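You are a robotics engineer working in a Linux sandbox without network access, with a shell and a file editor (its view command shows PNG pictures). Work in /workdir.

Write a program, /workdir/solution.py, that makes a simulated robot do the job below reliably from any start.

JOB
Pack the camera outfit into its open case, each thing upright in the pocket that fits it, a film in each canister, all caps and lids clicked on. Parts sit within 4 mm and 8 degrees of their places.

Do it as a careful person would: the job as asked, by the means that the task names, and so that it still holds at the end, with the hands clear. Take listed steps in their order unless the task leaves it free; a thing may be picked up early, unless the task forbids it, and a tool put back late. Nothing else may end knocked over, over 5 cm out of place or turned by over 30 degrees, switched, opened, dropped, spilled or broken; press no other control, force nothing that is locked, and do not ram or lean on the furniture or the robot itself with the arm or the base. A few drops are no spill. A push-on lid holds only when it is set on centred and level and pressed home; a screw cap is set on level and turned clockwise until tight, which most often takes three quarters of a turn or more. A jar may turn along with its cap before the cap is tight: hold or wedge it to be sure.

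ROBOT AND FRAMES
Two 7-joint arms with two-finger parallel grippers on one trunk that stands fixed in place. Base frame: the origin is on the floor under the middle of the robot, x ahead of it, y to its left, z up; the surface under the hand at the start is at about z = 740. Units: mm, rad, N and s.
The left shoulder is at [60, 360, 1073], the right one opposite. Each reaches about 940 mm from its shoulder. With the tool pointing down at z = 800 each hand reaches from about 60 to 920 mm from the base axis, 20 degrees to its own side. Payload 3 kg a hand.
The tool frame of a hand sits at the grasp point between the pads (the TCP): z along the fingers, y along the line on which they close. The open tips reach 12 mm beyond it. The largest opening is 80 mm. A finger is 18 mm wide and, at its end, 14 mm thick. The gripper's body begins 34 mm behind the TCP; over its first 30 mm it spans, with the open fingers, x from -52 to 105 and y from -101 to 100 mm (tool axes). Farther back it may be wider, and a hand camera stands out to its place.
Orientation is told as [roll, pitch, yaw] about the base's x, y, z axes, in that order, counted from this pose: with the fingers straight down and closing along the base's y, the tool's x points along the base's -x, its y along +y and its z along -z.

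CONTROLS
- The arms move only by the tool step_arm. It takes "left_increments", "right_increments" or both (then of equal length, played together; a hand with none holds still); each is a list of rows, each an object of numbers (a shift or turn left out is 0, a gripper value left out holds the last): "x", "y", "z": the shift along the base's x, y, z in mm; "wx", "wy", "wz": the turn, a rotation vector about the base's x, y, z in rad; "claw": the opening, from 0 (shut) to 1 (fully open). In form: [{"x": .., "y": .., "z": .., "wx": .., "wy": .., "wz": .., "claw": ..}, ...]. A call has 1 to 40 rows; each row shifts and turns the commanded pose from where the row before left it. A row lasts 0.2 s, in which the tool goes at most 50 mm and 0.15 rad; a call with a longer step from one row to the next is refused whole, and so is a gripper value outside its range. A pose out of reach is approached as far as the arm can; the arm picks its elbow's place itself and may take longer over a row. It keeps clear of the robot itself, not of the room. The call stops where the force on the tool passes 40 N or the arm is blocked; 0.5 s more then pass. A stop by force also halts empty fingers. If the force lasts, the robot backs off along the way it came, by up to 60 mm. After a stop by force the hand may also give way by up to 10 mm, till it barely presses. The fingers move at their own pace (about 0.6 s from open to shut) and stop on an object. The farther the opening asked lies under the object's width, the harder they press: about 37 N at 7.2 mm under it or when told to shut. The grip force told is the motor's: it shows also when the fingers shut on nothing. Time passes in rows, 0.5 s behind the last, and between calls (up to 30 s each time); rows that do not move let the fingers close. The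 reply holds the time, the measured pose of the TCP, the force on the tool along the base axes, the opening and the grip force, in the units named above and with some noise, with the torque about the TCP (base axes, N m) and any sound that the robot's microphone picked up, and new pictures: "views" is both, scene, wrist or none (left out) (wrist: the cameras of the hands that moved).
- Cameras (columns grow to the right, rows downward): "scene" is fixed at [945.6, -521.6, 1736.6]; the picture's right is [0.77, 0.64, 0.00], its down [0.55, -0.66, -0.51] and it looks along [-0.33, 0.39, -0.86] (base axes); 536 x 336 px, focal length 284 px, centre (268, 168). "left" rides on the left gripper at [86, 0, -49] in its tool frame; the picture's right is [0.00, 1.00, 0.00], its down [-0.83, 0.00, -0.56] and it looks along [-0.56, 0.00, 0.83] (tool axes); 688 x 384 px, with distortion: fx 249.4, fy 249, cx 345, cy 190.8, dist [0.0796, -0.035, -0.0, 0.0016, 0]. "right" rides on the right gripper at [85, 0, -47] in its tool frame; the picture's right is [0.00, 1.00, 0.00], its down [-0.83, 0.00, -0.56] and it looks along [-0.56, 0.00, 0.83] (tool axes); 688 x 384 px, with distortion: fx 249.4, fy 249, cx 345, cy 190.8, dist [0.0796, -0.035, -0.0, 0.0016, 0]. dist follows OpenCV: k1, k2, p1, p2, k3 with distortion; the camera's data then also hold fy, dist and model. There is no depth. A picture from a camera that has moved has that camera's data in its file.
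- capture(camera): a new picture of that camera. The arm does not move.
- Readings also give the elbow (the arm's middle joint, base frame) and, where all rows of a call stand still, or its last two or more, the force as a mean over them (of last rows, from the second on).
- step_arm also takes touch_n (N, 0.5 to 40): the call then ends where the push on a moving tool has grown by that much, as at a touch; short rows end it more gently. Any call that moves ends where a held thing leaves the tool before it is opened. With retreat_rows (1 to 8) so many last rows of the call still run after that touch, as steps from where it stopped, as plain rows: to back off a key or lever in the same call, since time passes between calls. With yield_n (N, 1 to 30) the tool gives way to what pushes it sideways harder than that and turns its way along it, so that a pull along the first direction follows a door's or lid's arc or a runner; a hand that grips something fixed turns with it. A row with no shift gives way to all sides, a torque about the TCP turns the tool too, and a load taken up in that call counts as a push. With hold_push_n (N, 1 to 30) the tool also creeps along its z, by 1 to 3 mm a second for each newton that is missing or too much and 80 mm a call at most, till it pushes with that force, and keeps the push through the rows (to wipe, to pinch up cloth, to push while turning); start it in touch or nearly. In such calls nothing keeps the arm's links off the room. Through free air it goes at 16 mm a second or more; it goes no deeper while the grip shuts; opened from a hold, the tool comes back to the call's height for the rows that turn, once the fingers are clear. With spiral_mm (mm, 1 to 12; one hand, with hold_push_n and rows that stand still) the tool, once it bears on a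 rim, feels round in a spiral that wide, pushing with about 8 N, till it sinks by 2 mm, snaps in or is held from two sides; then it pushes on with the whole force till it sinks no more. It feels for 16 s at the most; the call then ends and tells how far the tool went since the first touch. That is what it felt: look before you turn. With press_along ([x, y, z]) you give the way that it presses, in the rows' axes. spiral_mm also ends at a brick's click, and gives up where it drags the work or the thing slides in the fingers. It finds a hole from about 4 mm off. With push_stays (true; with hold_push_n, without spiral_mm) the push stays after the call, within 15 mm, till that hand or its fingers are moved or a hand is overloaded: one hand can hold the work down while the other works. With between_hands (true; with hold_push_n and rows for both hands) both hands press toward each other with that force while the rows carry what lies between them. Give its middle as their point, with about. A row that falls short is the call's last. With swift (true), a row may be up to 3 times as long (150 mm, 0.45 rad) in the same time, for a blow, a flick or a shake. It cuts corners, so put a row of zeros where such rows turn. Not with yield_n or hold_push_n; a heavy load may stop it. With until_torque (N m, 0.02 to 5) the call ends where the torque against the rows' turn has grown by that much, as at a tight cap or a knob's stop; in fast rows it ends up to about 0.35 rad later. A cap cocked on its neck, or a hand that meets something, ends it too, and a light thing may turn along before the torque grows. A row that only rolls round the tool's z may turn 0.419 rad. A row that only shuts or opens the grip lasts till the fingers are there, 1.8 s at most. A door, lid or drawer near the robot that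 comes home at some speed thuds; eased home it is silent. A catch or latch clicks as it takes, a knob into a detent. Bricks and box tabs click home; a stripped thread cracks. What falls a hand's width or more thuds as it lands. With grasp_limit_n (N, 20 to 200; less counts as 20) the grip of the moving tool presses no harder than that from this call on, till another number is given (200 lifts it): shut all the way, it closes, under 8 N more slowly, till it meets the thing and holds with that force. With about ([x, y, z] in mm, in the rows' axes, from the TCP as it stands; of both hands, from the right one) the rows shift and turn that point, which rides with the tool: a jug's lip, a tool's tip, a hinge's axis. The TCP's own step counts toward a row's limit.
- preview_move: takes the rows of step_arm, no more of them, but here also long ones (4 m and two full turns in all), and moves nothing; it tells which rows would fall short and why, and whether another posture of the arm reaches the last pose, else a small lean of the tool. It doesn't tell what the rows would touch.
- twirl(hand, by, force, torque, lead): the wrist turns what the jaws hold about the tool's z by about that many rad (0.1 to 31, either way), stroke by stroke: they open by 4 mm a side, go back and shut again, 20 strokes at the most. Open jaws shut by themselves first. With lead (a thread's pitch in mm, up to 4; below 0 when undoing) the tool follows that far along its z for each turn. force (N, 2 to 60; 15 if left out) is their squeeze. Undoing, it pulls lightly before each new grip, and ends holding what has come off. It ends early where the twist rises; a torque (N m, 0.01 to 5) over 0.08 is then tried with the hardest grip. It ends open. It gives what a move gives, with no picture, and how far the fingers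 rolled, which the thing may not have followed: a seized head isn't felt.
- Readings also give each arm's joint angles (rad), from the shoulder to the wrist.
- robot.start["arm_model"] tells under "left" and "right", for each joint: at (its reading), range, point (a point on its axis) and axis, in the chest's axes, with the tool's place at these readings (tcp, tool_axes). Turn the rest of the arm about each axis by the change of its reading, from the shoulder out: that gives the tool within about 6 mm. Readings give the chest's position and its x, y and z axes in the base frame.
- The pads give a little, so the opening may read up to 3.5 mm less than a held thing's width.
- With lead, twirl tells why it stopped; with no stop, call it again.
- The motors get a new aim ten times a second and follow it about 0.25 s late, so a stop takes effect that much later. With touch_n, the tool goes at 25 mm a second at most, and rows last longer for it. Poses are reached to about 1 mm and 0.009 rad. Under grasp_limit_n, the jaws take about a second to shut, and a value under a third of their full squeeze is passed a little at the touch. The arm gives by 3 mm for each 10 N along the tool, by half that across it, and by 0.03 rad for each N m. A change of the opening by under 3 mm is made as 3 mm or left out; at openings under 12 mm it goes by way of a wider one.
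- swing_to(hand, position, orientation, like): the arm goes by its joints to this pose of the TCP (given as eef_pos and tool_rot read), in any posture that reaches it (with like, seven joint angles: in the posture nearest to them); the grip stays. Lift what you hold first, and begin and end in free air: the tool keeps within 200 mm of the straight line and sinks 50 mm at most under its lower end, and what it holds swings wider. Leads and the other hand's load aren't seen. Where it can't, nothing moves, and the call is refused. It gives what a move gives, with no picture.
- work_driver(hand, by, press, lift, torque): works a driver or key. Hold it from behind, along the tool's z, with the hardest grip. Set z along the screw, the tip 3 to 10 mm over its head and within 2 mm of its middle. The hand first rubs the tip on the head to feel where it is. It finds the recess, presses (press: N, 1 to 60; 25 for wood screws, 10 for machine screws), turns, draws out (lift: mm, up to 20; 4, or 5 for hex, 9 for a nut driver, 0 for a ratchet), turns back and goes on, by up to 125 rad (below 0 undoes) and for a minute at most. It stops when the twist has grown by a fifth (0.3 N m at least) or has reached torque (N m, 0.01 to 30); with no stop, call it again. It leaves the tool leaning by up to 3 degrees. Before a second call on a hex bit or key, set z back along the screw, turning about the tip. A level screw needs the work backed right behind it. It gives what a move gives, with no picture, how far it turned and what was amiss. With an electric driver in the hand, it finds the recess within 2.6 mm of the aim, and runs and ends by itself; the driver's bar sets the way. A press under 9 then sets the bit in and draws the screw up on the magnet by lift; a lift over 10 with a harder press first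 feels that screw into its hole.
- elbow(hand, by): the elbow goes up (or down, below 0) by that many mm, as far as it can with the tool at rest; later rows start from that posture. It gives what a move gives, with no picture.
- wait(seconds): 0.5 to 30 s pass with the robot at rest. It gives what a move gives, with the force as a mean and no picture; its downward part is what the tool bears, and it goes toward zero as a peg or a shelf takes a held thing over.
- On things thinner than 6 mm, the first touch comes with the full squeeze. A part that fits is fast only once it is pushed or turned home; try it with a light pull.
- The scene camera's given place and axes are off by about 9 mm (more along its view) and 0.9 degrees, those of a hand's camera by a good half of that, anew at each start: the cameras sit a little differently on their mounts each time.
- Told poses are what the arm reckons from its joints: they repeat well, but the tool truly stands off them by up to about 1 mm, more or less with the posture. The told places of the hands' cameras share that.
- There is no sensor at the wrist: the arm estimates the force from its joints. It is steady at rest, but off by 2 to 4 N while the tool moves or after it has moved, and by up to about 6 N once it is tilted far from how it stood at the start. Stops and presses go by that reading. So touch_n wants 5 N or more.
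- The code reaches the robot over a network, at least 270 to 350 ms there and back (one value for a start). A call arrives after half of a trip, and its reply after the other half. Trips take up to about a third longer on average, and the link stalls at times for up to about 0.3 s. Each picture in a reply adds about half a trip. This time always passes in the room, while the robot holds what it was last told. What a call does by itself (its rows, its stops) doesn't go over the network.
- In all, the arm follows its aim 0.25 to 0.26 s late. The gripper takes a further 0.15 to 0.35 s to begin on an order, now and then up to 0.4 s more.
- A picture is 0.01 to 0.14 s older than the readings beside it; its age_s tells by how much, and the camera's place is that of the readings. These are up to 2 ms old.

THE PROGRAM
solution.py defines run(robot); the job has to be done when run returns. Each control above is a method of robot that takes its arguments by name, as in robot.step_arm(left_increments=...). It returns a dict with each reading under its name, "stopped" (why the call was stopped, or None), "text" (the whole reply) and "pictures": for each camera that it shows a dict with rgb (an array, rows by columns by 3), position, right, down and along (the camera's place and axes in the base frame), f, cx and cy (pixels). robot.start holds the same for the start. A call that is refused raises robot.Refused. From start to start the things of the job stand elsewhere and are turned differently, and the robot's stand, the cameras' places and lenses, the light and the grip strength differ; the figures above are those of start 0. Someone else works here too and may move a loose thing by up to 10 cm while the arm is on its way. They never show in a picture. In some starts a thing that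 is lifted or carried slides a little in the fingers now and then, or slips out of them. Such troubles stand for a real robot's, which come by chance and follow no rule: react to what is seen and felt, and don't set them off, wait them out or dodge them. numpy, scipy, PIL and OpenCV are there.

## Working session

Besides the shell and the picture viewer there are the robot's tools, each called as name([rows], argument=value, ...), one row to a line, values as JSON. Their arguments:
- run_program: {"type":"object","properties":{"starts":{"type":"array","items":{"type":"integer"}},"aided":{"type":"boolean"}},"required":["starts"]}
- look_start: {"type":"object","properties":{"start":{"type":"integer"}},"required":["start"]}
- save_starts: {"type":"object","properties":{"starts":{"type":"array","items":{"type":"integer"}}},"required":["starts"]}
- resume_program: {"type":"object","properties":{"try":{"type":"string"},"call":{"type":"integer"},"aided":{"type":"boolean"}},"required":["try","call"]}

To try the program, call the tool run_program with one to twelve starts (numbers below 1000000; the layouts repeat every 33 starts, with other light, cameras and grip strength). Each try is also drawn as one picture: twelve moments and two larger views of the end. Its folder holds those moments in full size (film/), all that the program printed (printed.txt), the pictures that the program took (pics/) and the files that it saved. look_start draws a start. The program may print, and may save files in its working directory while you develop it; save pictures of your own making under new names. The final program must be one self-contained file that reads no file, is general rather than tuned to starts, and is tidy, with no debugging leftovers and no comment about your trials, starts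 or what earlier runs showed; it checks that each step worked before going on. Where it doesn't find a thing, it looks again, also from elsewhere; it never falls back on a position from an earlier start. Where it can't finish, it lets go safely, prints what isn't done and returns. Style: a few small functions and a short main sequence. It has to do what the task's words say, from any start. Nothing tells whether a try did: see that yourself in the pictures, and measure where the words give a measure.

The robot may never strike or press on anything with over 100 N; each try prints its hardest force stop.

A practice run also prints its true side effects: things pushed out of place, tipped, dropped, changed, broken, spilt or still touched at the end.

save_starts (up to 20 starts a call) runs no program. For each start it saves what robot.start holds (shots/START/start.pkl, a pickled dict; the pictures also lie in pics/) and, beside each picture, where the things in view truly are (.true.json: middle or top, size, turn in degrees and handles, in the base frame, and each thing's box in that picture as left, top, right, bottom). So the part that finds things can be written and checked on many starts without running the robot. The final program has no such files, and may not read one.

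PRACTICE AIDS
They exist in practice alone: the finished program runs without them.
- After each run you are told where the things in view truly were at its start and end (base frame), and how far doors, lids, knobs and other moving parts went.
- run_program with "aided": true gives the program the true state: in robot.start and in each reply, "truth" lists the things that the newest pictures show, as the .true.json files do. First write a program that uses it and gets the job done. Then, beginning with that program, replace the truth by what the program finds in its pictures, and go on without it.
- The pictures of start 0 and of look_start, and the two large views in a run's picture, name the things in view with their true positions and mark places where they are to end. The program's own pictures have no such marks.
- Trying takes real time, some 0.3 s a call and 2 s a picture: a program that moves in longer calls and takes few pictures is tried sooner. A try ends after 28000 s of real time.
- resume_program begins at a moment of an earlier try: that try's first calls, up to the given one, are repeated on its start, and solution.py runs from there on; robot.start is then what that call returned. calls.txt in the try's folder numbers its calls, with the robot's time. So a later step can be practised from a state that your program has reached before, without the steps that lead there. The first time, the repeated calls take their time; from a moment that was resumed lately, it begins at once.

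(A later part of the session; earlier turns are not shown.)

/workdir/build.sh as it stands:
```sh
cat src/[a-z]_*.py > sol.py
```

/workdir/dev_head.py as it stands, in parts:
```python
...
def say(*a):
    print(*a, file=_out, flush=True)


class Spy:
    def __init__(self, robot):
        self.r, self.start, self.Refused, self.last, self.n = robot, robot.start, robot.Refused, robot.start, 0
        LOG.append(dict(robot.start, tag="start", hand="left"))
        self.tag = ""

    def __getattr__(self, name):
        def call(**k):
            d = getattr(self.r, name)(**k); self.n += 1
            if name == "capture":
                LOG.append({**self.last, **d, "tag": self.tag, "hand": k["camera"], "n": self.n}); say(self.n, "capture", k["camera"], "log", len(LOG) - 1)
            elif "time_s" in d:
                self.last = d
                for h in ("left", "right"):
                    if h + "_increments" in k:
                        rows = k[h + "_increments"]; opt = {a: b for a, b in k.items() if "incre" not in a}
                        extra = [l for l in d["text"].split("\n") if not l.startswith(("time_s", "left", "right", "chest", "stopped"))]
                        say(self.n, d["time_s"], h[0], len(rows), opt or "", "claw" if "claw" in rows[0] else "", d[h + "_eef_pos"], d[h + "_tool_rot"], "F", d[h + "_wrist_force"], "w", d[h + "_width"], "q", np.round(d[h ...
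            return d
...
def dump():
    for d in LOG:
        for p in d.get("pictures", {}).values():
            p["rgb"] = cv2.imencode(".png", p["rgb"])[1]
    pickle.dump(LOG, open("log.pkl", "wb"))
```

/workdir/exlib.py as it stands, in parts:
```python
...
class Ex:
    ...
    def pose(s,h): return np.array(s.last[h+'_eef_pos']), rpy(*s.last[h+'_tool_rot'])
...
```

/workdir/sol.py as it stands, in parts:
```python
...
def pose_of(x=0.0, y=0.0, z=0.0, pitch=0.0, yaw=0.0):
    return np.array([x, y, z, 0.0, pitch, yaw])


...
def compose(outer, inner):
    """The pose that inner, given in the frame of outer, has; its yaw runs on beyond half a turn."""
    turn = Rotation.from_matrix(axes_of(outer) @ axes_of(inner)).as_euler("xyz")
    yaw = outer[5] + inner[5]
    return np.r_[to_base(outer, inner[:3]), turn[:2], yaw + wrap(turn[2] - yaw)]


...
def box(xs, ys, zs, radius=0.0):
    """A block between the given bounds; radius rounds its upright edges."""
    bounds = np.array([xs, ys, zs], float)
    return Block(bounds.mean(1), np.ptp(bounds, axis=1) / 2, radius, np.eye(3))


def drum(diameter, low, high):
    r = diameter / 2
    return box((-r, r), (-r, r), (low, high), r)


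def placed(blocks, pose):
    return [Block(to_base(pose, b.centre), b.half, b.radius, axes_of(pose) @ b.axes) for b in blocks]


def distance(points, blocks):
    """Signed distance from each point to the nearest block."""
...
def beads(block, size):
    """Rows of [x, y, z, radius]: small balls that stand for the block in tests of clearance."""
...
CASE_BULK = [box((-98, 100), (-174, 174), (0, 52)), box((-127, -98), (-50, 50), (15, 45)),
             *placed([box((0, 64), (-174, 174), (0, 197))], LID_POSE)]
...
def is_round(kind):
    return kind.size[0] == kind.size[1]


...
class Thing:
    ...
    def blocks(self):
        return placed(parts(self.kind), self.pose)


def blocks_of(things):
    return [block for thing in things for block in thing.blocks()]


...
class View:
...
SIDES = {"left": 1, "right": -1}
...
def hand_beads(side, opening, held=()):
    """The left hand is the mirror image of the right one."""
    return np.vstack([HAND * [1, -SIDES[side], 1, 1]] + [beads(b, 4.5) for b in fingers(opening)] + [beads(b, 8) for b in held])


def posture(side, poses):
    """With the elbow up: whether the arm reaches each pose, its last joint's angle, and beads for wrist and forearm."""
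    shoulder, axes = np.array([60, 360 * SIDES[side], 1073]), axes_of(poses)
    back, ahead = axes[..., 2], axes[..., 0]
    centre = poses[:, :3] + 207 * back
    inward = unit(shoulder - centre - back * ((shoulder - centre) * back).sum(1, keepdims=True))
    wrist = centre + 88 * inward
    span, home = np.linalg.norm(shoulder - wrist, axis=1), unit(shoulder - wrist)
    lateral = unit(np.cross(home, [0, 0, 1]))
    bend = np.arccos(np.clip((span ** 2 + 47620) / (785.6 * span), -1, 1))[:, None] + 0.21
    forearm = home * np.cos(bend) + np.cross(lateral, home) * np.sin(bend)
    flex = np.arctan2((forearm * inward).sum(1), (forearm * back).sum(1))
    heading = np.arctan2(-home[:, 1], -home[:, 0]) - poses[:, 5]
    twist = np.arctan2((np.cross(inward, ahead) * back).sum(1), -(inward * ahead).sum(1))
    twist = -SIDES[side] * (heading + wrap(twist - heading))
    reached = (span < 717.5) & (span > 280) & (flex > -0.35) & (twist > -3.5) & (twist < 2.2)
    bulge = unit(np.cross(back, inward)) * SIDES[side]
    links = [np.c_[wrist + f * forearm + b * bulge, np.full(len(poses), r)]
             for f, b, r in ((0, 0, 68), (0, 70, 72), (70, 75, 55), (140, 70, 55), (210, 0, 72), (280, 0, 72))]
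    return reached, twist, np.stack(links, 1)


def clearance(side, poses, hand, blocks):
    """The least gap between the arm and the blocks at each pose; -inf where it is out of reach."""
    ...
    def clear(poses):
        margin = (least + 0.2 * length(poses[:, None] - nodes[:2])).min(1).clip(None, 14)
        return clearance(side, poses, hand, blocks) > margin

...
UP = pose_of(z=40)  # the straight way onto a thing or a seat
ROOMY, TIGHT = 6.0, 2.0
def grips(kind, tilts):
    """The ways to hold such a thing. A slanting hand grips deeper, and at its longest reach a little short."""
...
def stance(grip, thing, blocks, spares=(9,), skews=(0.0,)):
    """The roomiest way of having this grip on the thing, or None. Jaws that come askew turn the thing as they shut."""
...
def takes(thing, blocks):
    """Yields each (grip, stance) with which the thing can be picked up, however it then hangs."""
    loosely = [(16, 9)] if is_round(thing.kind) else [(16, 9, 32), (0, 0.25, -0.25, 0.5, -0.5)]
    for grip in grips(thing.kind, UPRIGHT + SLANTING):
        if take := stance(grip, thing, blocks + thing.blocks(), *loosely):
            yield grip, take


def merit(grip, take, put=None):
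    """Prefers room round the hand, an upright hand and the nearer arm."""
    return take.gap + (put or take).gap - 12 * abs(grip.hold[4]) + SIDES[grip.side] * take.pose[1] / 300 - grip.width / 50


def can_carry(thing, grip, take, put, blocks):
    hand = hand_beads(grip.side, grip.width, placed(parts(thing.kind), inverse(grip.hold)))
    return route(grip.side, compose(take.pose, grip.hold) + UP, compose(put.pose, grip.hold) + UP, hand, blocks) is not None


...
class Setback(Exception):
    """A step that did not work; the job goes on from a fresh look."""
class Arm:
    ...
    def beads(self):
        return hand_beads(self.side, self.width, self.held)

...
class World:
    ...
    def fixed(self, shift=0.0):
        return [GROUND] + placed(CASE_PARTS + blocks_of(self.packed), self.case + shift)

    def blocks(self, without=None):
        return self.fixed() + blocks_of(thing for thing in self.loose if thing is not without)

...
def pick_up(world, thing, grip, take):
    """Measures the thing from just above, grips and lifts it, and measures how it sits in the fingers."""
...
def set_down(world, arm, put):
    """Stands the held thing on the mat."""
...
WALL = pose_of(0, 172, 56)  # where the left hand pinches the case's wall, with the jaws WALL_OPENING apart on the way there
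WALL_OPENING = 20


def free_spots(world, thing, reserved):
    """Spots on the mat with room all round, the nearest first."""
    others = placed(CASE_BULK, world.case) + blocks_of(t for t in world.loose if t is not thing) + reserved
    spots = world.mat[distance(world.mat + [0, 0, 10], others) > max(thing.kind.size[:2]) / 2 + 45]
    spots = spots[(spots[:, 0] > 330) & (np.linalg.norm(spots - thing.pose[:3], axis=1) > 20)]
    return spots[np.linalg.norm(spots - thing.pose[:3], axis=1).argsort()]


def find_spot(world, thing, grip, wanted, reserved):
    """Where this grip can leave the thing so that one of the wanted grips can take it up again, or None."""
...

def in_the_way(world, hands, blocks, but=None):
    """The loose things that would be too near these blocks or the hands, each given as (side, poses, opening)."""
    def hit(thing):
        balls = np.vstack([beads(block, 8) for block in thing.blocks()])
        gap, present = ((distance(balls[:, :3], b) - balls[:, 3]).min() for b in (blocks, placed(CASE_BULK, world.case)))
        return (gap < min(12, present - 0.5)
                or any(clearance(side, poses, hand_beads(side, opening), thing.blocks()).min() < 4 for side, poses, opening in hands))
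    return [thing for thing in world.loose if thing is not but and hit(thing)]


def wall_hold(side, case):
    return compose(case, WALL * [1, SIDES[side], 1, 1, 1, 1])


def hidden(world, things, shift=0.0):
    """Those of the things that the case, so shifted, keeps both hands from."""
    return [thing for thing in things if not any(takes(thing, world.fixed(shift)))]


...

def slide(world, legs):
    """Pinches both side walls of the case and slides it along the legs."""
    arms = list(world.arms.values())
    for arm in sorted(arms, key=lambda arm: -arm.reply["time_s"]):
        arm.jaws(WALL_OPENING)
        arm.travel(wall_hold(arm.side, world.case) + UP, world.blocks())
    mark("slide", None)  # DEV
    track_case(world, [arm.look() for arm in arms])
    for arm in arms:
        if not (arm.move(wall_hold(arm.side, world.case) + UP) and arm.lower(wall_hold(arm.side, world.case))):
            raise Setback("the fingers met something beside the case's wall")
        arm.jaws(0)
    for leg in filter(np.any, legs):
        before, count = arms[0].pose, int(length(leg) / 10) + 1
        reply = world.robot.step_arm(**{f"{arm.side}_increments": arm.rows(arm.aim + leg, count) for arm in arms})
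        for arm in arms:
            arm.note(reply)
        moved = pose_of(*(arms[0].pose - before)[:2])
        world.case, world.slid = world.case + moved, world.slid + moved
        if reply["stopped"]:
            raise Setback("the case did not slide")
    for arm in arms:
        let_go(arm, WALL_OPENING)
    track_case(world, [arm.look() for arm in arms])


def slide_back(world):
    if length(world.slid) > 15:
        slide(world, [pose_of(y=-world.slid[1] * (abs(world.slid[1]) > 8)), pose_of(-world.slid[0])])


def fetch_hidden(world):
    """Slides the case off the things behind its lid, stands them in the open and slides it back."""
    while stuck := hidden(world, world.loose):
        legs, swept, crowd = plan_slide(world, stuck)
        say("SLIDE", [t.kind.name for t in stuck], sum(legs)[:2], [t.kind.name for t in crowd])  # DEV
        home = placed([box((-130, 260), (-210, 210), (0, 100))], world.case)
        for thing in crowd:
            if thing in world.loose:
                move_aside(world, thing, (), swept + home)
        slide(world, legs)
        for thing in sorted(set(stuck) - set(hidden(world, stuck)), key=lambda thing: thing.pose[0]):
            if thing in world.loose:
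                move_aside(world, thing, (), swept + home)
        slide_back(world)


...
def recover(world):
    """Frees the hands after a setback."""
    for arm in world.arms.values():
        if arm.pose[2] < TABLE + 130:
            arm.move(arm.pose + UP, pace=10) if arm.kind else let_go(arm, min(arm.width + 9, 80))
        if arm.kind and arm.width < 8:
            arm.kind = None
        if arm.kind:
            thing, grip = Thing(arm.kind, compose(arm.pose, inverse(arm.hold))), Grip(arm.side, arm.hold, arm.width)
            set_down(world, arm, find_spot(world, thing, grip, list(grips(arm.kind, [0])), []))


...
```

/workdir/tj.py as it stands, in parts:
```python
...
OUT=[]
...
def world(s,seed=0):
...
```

```bash
cd /workdir; ls /tmp/bash_jobs.1000/84c1a1bb43d8; cat /tmp/bash_jobs.1000/84c1a1bb43d8/rc; pgrep -af tj.py; sort -n o1.txt o2.txt
```

```text
pid
stderr
stdout
waiter
0 43s aside 3 ["['light meter'] [-60.   0.] []"] left 0 
1 34s aside 2 [] left 0 
2 47s aside 5 ["['medium lens cap'] [-60.  70.] ['long lens', 'canister lid']"] left 0 
3 58s aside 6 ["['light meter'] [-100.  -70.] ['short lens', 'canister', 'film']"] left 0 
4 38s aside 1 [] left 0 
5 55s aside 4 ["['flash unit'] [-180.    0.] ['short lens', 'film', 'small lens cap']"] left 0 
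6 42s aside 4 ["['film'] [-60.   0.] []"] left 0 
7 58s aside 5 ["['long lens', 'film'] [-60. -70.] ['canister']", "['film'] [-140.   70.] ['canister']"] left 0 
8 38s aside 0 [] left 0 
9 38s aside 3 [] left 0 
10 46s aside 5 ["['film'] [-180.    0.] ['camera', 'long lens', 'medium lens cap']"] left 0 
11 49s aside 3 ["['long lens'] [-100.    0.] ['canister lid']"] left 0 
12 37s aside 1 [] left 0 
13 42s aside 4 ["['long lens', 'film'] [-140.   70.] ['camera', 'short lens']"] left 0 
14 52s aside 5 ["['flash unit', 'large lens cap'] [-140.    0.] ['film', 'canister']", "['flash unit'] [-60. -70.] ['canister lid']"] left 18 FAIL found no way to move the flash unit
15 80s aside 8 ["['light meter', 'canister', 'film', 'film'] [-60. 140.] ['camera', 'flash unit']", "['light meter'] [-100. -140.] ['medium lens cap', 'canister']"] left 0 
16 18s aside 4 ["['camera', 'canister', 'film'] [-140.   70.] ['flash unit', 'medium lens', 'film']"] left 18 FAIL found no way to move the camera
17 34s aside 5 ["['short lens'] [-180.  -70.] ['medium lens cap', 'large lens cap', 'canister lid']"] left 0 
18 32s aside 0 [] left 0 
19 25s aside 1 [] left 0 
20 34s aside 5 ["['canister'] [-60. 210.] ['camera', 'flash unit', 'medium lens']"] left 0 
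21 45s aside 4 ["['small lens cap'] [-60.   0.] ['flash unit']"] left 0 
22 37s aside 3 ["['medium lens', 'canister'] [-60.   0.] ['light meter']"] left 0 
23 32s aside 2 ["['canister'] [-60.   0.] ['large lens cap']"] left 0 
24 28s aside 4 ["['film'] [-180.    0.] ['short lens', 'canister lid']"] left 0 
25 29s aside 2 [] left 0 
26 37s aside 2 ["['flash unit'] [-60. -70.] ['canister lid']"] left 0 
27 40s aside 5 ["['large lens cap', 'canister lid'] [-140.   70.] ['light meter', 'medium lens']"] left 0 
28 33s aside 6 ["['canister'] [-60. 140.] ['light meter', 'flash unit', 'long lens']"] left 0 
29 36s aside 5 ["['film', 'canister'] [-60. 140.] ['camera', 'light meter', 'short lens']"] left 0 
30 12s aside 0 ["['long lens'] [-180.    0.] []"] left 18 FAIL found no way to move the long lens
32 28s aside 2 [] left 0 cat: /tmp/bash_jobs.1000/84c1a1bb43d8/rc: No such file or directory
```

```bash
cd /workdir; sleep 20; tail -1 o2.txt; cat > t1.py <<'E'
from tj import *
for s in (30,16,14):
    w=world(s);OUT.clear()
    try: fetch_hidden(w)
    except Setback as e:
        print(s,e,w.case,OUT[-3:])
        t=[t for t in w.loose if t.kind.name in str(e) and t.pose[0]>800][0];print(t.pose)
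        ways=sorted(takes(t,w.blocks(t)),key=lambda x:-merit(*x));print([(g.side,g.hold[2:].round(2),round(k.gap,1),k.pose[5].round(2)) for g,k in ways[:6]], len(list(takes(t,w.fixed()))))
        home=placed([box((-130,260),(-210,210),(0,100))],w.case-w.slid)
        for g,k in ways[:3]:
            put=find_spot(w,t,g,list(grips(t.kind,[0])),home);print(put,put and can_carry(t,g,k,put,w.blocks(t)))
E
python t1.py
```

```text
31 47s aside 4 ["['film'] [-60. 140.] ['camera', 'long lens']"] left 0 
30 found no way to move the long lens [476.  85. 740.   0.   0.   0.] ["SLIDE ['long lens'] [-180.    0.] []"]
[916.   266.   740.     0.     0.    -0.42]
[('left', array([66.82,  0.  ,  0.8 ,  0.  ]), np.float64(4.8), np.float64(2.18))] 1
Stance(gap=np.float64(6.0), pose=array([782.  , 512.  , 740.  ,   0.  ,   0.  ,  -2.42]), opening=np.int64(74)) False
16 found no way to move the camera [516. 155. 740.   0.   0.   0.] ['ASIDE medium lens [646. 315.] [734. 368.] left 0.0 6.0', 'ASIDE film [481. -62.] [ 374. -136.] right 0.0 6.0', 'ASIDE film [ 823. -105.] [ 782. -184.] right 0.3 6.0']
[860.06 337.53 740.     0.     0.     0.72]
[('left', array([63.21,  0.  , -0.15,  3.14]), np.float64(3.8), np.float64(-5.57)), ('left', array([63.21,  0.  ,  0.15,  0.  ]), np.float64(3.8), np.float64(0.72))] 2
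None None
None None
14 found no way to move the flash unit [596. -85. 740.   0.   0.   0.] ["SLIDE ['flash unit'] [-60. -70.] ['canister lid']", 'ASIDE canister lid [ 554. -237.] [ 542. -328.] right 0.0 6.0', 'ASIDE long lens [857. 234.] [782. 296.] left 0.15 6.0']
[943.   220.   740.     0.     0.     0.45]
[('left', array([64.98,  0.  ,  0.7 ,  0.  ]), np.float64(6.0), np.float64(-3.19)), ('left', array([56.98,  0.  ,  0.7 ,  0.  ]), np.float64(2.2), np.float64(-3.19))] 4
Stance(gap=np.float64(6.0), pose=array([782.  , 512.  , 740.  ,   0.  ,   0.  ,   1.65]), opening=np.int64(56)) False
Stance(gap=np.float64(6.0), pose=array([782.  , 512.  , 740.  ,   0.  ,   0.  ,   1.65]), opening=np.int64(56)) False
```

```bash
cd /workdir; python - <<'E'
p='/workdir/src/d_plan.py';s=open(p).read()
s=s.replace("(twist < 2.2)","(twist < 2.2 - np.abs(poses[:, 4]))")
open(p,'w').write(s)
p='/workdir/src/i_job.py';s=open(p).read()
a=s.index("def free_spots");b=s.index("def in_the_way")
s=s[:a]+'''def gap_between(thing, blocks):
    balls = np.vstack([beads(block, 8) for block in thing.blocks()])
    return (distance(balls[:, :3], blocks) - balls[:, 3]).min()


def free_spots(world, thing, grip, wanted, reserved):
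    """Yields, the nearest first, stances that leave the thing in the open, where a wanted grip can take it up again."""
    blocks, spots = world.blocks(thing), world.mat[np.linalg.norm(world.mat - thing.pose[:3], axis=1).argsort()]
    others = placed(CASE_BULK, world.case) + blocks_of(t for t in world.loose if t is not thing) + list(reserved)
    spans = {side: np.hypot(spots[:, 0] - 60, spots[:, 1] - 360 * s) for side, s in SIDES.items()}
    spots = spots[(spans[grip.side] < 760 + 120 * abs(grip.hold[4])) & (np.min([spans[g.side] for g in wanted], 0) < 750)
                  & (spots[:, 0] > 330) & (distance(spots + [0, 0, 10], others) > min(thing.kind.size[:2]) / 2 + 42)]
    for spot, turn in itertools.product(spots[:120], [0] if is_round(thing.kind) else [0, 0.6, -0.6, 1.2, -1.2, 2, -2, 3]):
        aside = Thing(thing.kind, pose_of(*spot, yaw=thing.pose[5] + turn))
        if gap_between(aside, others) > 40 and (put := stance(grip, aside, blocks, (16,))) and put.gap == ROOMY:
            if any((take := stance(g, aside, blocks, (16,))) and take.gap == ROOMY for g in wanted):
                yield put


def move_aside(world, thing, wanted=(), reserved=(), patience=2):
    """Stands the thing on a free spot, and before it the neighbours that keep the hand from it."""
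    wanted = wanted or list(grips(thing.kind, [0]))
    for grip, take in sorted(takes(thing, world.blocks(thing)), key=lambda way: -merit(*way))[:5]:
        for put in itertools.islice(free_spots(world, thing, grip, wanted, reserved), 5):
            if can_carry(thing, grip, take, put, world.blocks(thing)):
                say("ASIDE", thing.kind.name, thing.pose[:2].round(), put.pose[:2].round(), grip.side, grip.hold[4], round(take.gap, 1))  # DEV
                return set_down(world, pick_up(world, thing, grip, take), put)
    crowds = [in_the_way(world, [(grip.side, compose(take.pose, grip.hold) + UP * [[0], [0.5], [1]], take.opening)], [], thing)
              for grip, take in takes(thing, world.fixed())]
    if not patience or not any(crowds):
        raise Setback(f"found no way to move the {thing.kind.name}")
    for other in min(filter(None, crowds), key=len):
        if other in world.loose:
            move_aside(world, other, (), [*reserved, *placed([drum(200, 0, 100)], thing.pose)], patience - 1)
    return move_aside(world, thing, wanted, reserved, patience - 1)


'''+s[b:]
a=s.index("    def hit(thing)");b=s.index("    return [thing for thing in world.loose if thing is not but")
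s=s[:a]+'''    def hit(thing):
        return (gap_between(thing, blocks) < min(12, gap_between(thing, placed(CASE_BULK, world.case)) - 0.5)
                or any(clearance(side, poses, hand_beads(side, opening), thing.blocks()).min() < 4 for side, poses, opening in hands))
'''+s[b:]
a=s.index("def hidden");b=s.index("def slide(")
s=s[:a]+'''def trouble(thing, blocks):
    """How awkward the blocks make it to take the thing: 0 for not at all, up to 2, and HIDDEN where there is no way."""
    return next((1.2 * abs(grip.hold[4]) + (ROOMY - take.gap) / 4 for grip, take in takes(thing, blocks)), HIDDEN)


def hidden(world):
    return [thing for thing in world.loose if trouble(thing, world.fixed()) == HIDDEN]


def plan_slide(world, stuck):
    """The legs of the slide that frees most of these things with least clearing, the room it sweeps and what stands there."""
    options = []
    for x, y in itertools.product((-60, -100, -140, -180), (0, 70, -70, 140, -140, 210, -210)):
        legs = [pose_of(x), pose_of(y=y)]
        shifts = np.vstack([np.linspace(0, legs[0], 5), np.linspace(legs[0], sum(legs), 5)])
        hands = [(side, wall_hold(side, world.case) + np.vstack([shifts, UP, sum(legs) + UP]), WALL_OPENING) for side in SIDES]
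        swept = [block for shift in shifts for block in placed(CASE_BULK, world.case + shift)]
        crowd = in_the_way(world, hands, swept)
        if all(posture(side, poses)[0].all() for side, poses, _ in hands) and not set(crowd) & set(stuck):
            troubles = [trouble(thing, world.fixed(sum(legs))) for thing in stuck]
            if min(troubles) < HIDDEN:
                options.append((sum(troubles) + 0.7 * len(crowd) + (abs(y) - x / 2) / 250, legs, swept, crowd))
    if not options:
        raise Setback("found no way to the things behind the lid")
    return min(options, key=lambda option: option[0])[1:]


'''+s[b:]
s=s.replace("WALL_OPENING = 20\n","WALL_OPENING = 20\nHIDDEN = 4.0\n").replace("hidden(world, world.loose)","hidden(world)").replace("set(hidden(world, stuck))","set(hidden(world))")
s=s.replace("set_down(world, arm, find_spot(world, thing, grip, list(grips(arm.kind, [0])), []))","set_down(world, arm, next(free_spots(world, thing, grip, list(grips(arm.kind, [0])), [])))")
s=s.replace('''    for arm in world.arms.values():
        arm.park''','''    slide_back(world)
    for arm in world.arms.values():
        arm.park''')
open(p,'w').write(s)
E
cat >> dev_head.py <<'E'
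E
cat > dev_run.py <<'E'
_run = run


def mark(tag, thing):
    SPY.tag = tag + ":" + (thing.kind.name if thing else "")
    w = WORLD[0]
    SPY.extra = dict(case=w.case.copy(), thing=thing and (thing.kind.name, thing.pose.copy()), mounts={s: a.mount.copy() for s, a in w.arms.items()},
                     holds={s: (a.kind.name, a.hold.copy()) for s, a in w.arms.items() if a.kind}, packed=len(w.packed),
                     loose=[(t.kind.name, t.pose.copy()) for t in w.loose])


WORLD = []
_init = World.__init__


def _new(self, robot):
    _init(self, robot); WORLD.append(self)


World.__init__ = _new


def run(robot):
    global SPY
    np.set_printoptions(suppress=True, linewidth=200)
    SPY = Spy(robot); t = time.time()
    try:
        _run(SPY)
    except Exception:
        say(traceback.format_exc()); print(traceback.format_exc()[-400:])
    say("real", time.time() - t, "cpu", time.process_time())
    dump()
E
sed -i 's/self.tag = ""/self.tag, self.extra = "", {}/; s/"n": self.n}); say(self.n, "capture", k\["camera"\], "log", len(LOG) - 1)/"n": self.n, "extra": self.extra}); say(self.n, "capture", k["camera"], "log", len(LOG) - 1, self.tag)/' dev_head.py
cat > dev.sh <<'E'
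sh build.sh; cat sol.py dev_head.py dev_run.py > solution.py
E
sh dev.sh; (timeout 500 python tj.py q 30 14 > o1.txt 2>&1 &  timeout 500 python tj.py q 16 > o2.txt 2>&1; wait); sort -n o1.txt o2.txt
```

```text
14 70s aside 6 ["['flash unit', 'large lens cap'] [-180.   70.] ['film', 'canister']", "['flash unit'] [-60. -70.] ['canister lid']"] left 0 
16 47s aside 6 ["['camera', 'canister', 'film'] [-180.   70.] ['flash unit', 'medium lens', 'film']"] left 0 
30 39s aside 4 ["['long lens'] [ -60. -140.] ['canister', 'film', 'medium lens cap']"] left 0 
```

run_program(starts=[8], aided=true)

```text
start 8: the program ran to its end; ended at 880 s after 478 calls; force stops 0; side effects: none; picture: runs/013_start8/film.png
truly, at the start (base frame, mm): film camera middle [778.0, 515.0, 783.0], turned -98.0 degrees; flash unit middle [532.0, 328.0, 781.0], turned 145.0 degrees; short lens middle [596.0, 516.0, 762.0], turned -102.0 degrees; medium lens middle [609.0, 412.0, 770.0], turned -30.0 degrees; long lens middle [779.0, 385.0, 784.0], turned 28.0 degrees; film canister middle [647.0, -275.0, 766.0], turned -20.0 degrees; film roll middle [587.0, -260.0, 763.0], turned -54.0 degrees; film canister middle [666.0, -454.0, 766.0], turned -59.0 degrees; film roll middle [420.0, -14.0, 763.0], turned -171.0 degrees; film canister middle [766.0, -288.0, 766.0], turned 43.0 degrees; film roll middle [844.0, -326.0, 763.0], turned 73.0 degrees; small lens cap middle [461.0, -177.0, 746.0], turned -89.0 degrees; medium lens cap middle [758.0, -186.0, 746.0], turned -109.0 degrees; large lens cap middle [473.0, -80.0, 746.0], turned -14.0 degrees; canister lid middle [566.0, -372.0, 745.0], turned -38.0 degrees; canister lid middle [853.0, -168.0, 745.0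], turned 169.0 degrees
truly, at the end (base frame, mm): film camera middle [778.0, 515.0, 783.0], turned -98.0 degrees; light meter middle [403.0, 406.0, 776.0], turned 165.0 degrees; flash unit middle [532.0, 328.0, 781.0], turned 145.0 degrees; short lens middle [610.0, -51.0, 774.0], turned -148.0 degrees; medium lens middle [702.0, -40.0, 782.0], turned -64.0 degrees; long lens middle [700.0, 49.0, 796.0], turned 5.0 degrees; film canister middle [610.0, 103.0, 778.0], turned 15.0 degrees; film canister middle [610.0, 3.0, 778.0], turned -23.0 degrees; film canister middle [609.0, 54.0, 778.0], turned 82.0 degrees; small lens cap middle [610.0, -51.0, 794.0], turned -89.0 degrees; medium lens cap middle [702.0, -40.0, 810.0], turned -121.0 degrees; large lens cap middle [469.0, -13.0, 746.0], turned -39.0 degrees; canister lid middle [609.0, 54.0, 804.0], turned 9.0 degrees; canister lid middle [610.0, 103.0, 804.0], turned 179.0 degrees; canister lid middle [610.0, 3.0, 804.0], turned 7.0 degrees
setback: the canister is not where it was
setback: the right hand did not get to [656.  48. 932.]
setback: the right hand did not get to [655.  48. 932.]
setback: the right hand did not get to [656.  48. 931.]
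setback: the right hand did not get to [656.  49. 932.]
setback: the right hand did not get to [656.  49. 931.]
setback: the right hand did not get to [656.  49. 932.]
setback: the right hand did not get to [656.  48. 932.]
not packed: ['large lens cap', 'camera', 'flash unit', 'light meter']
```

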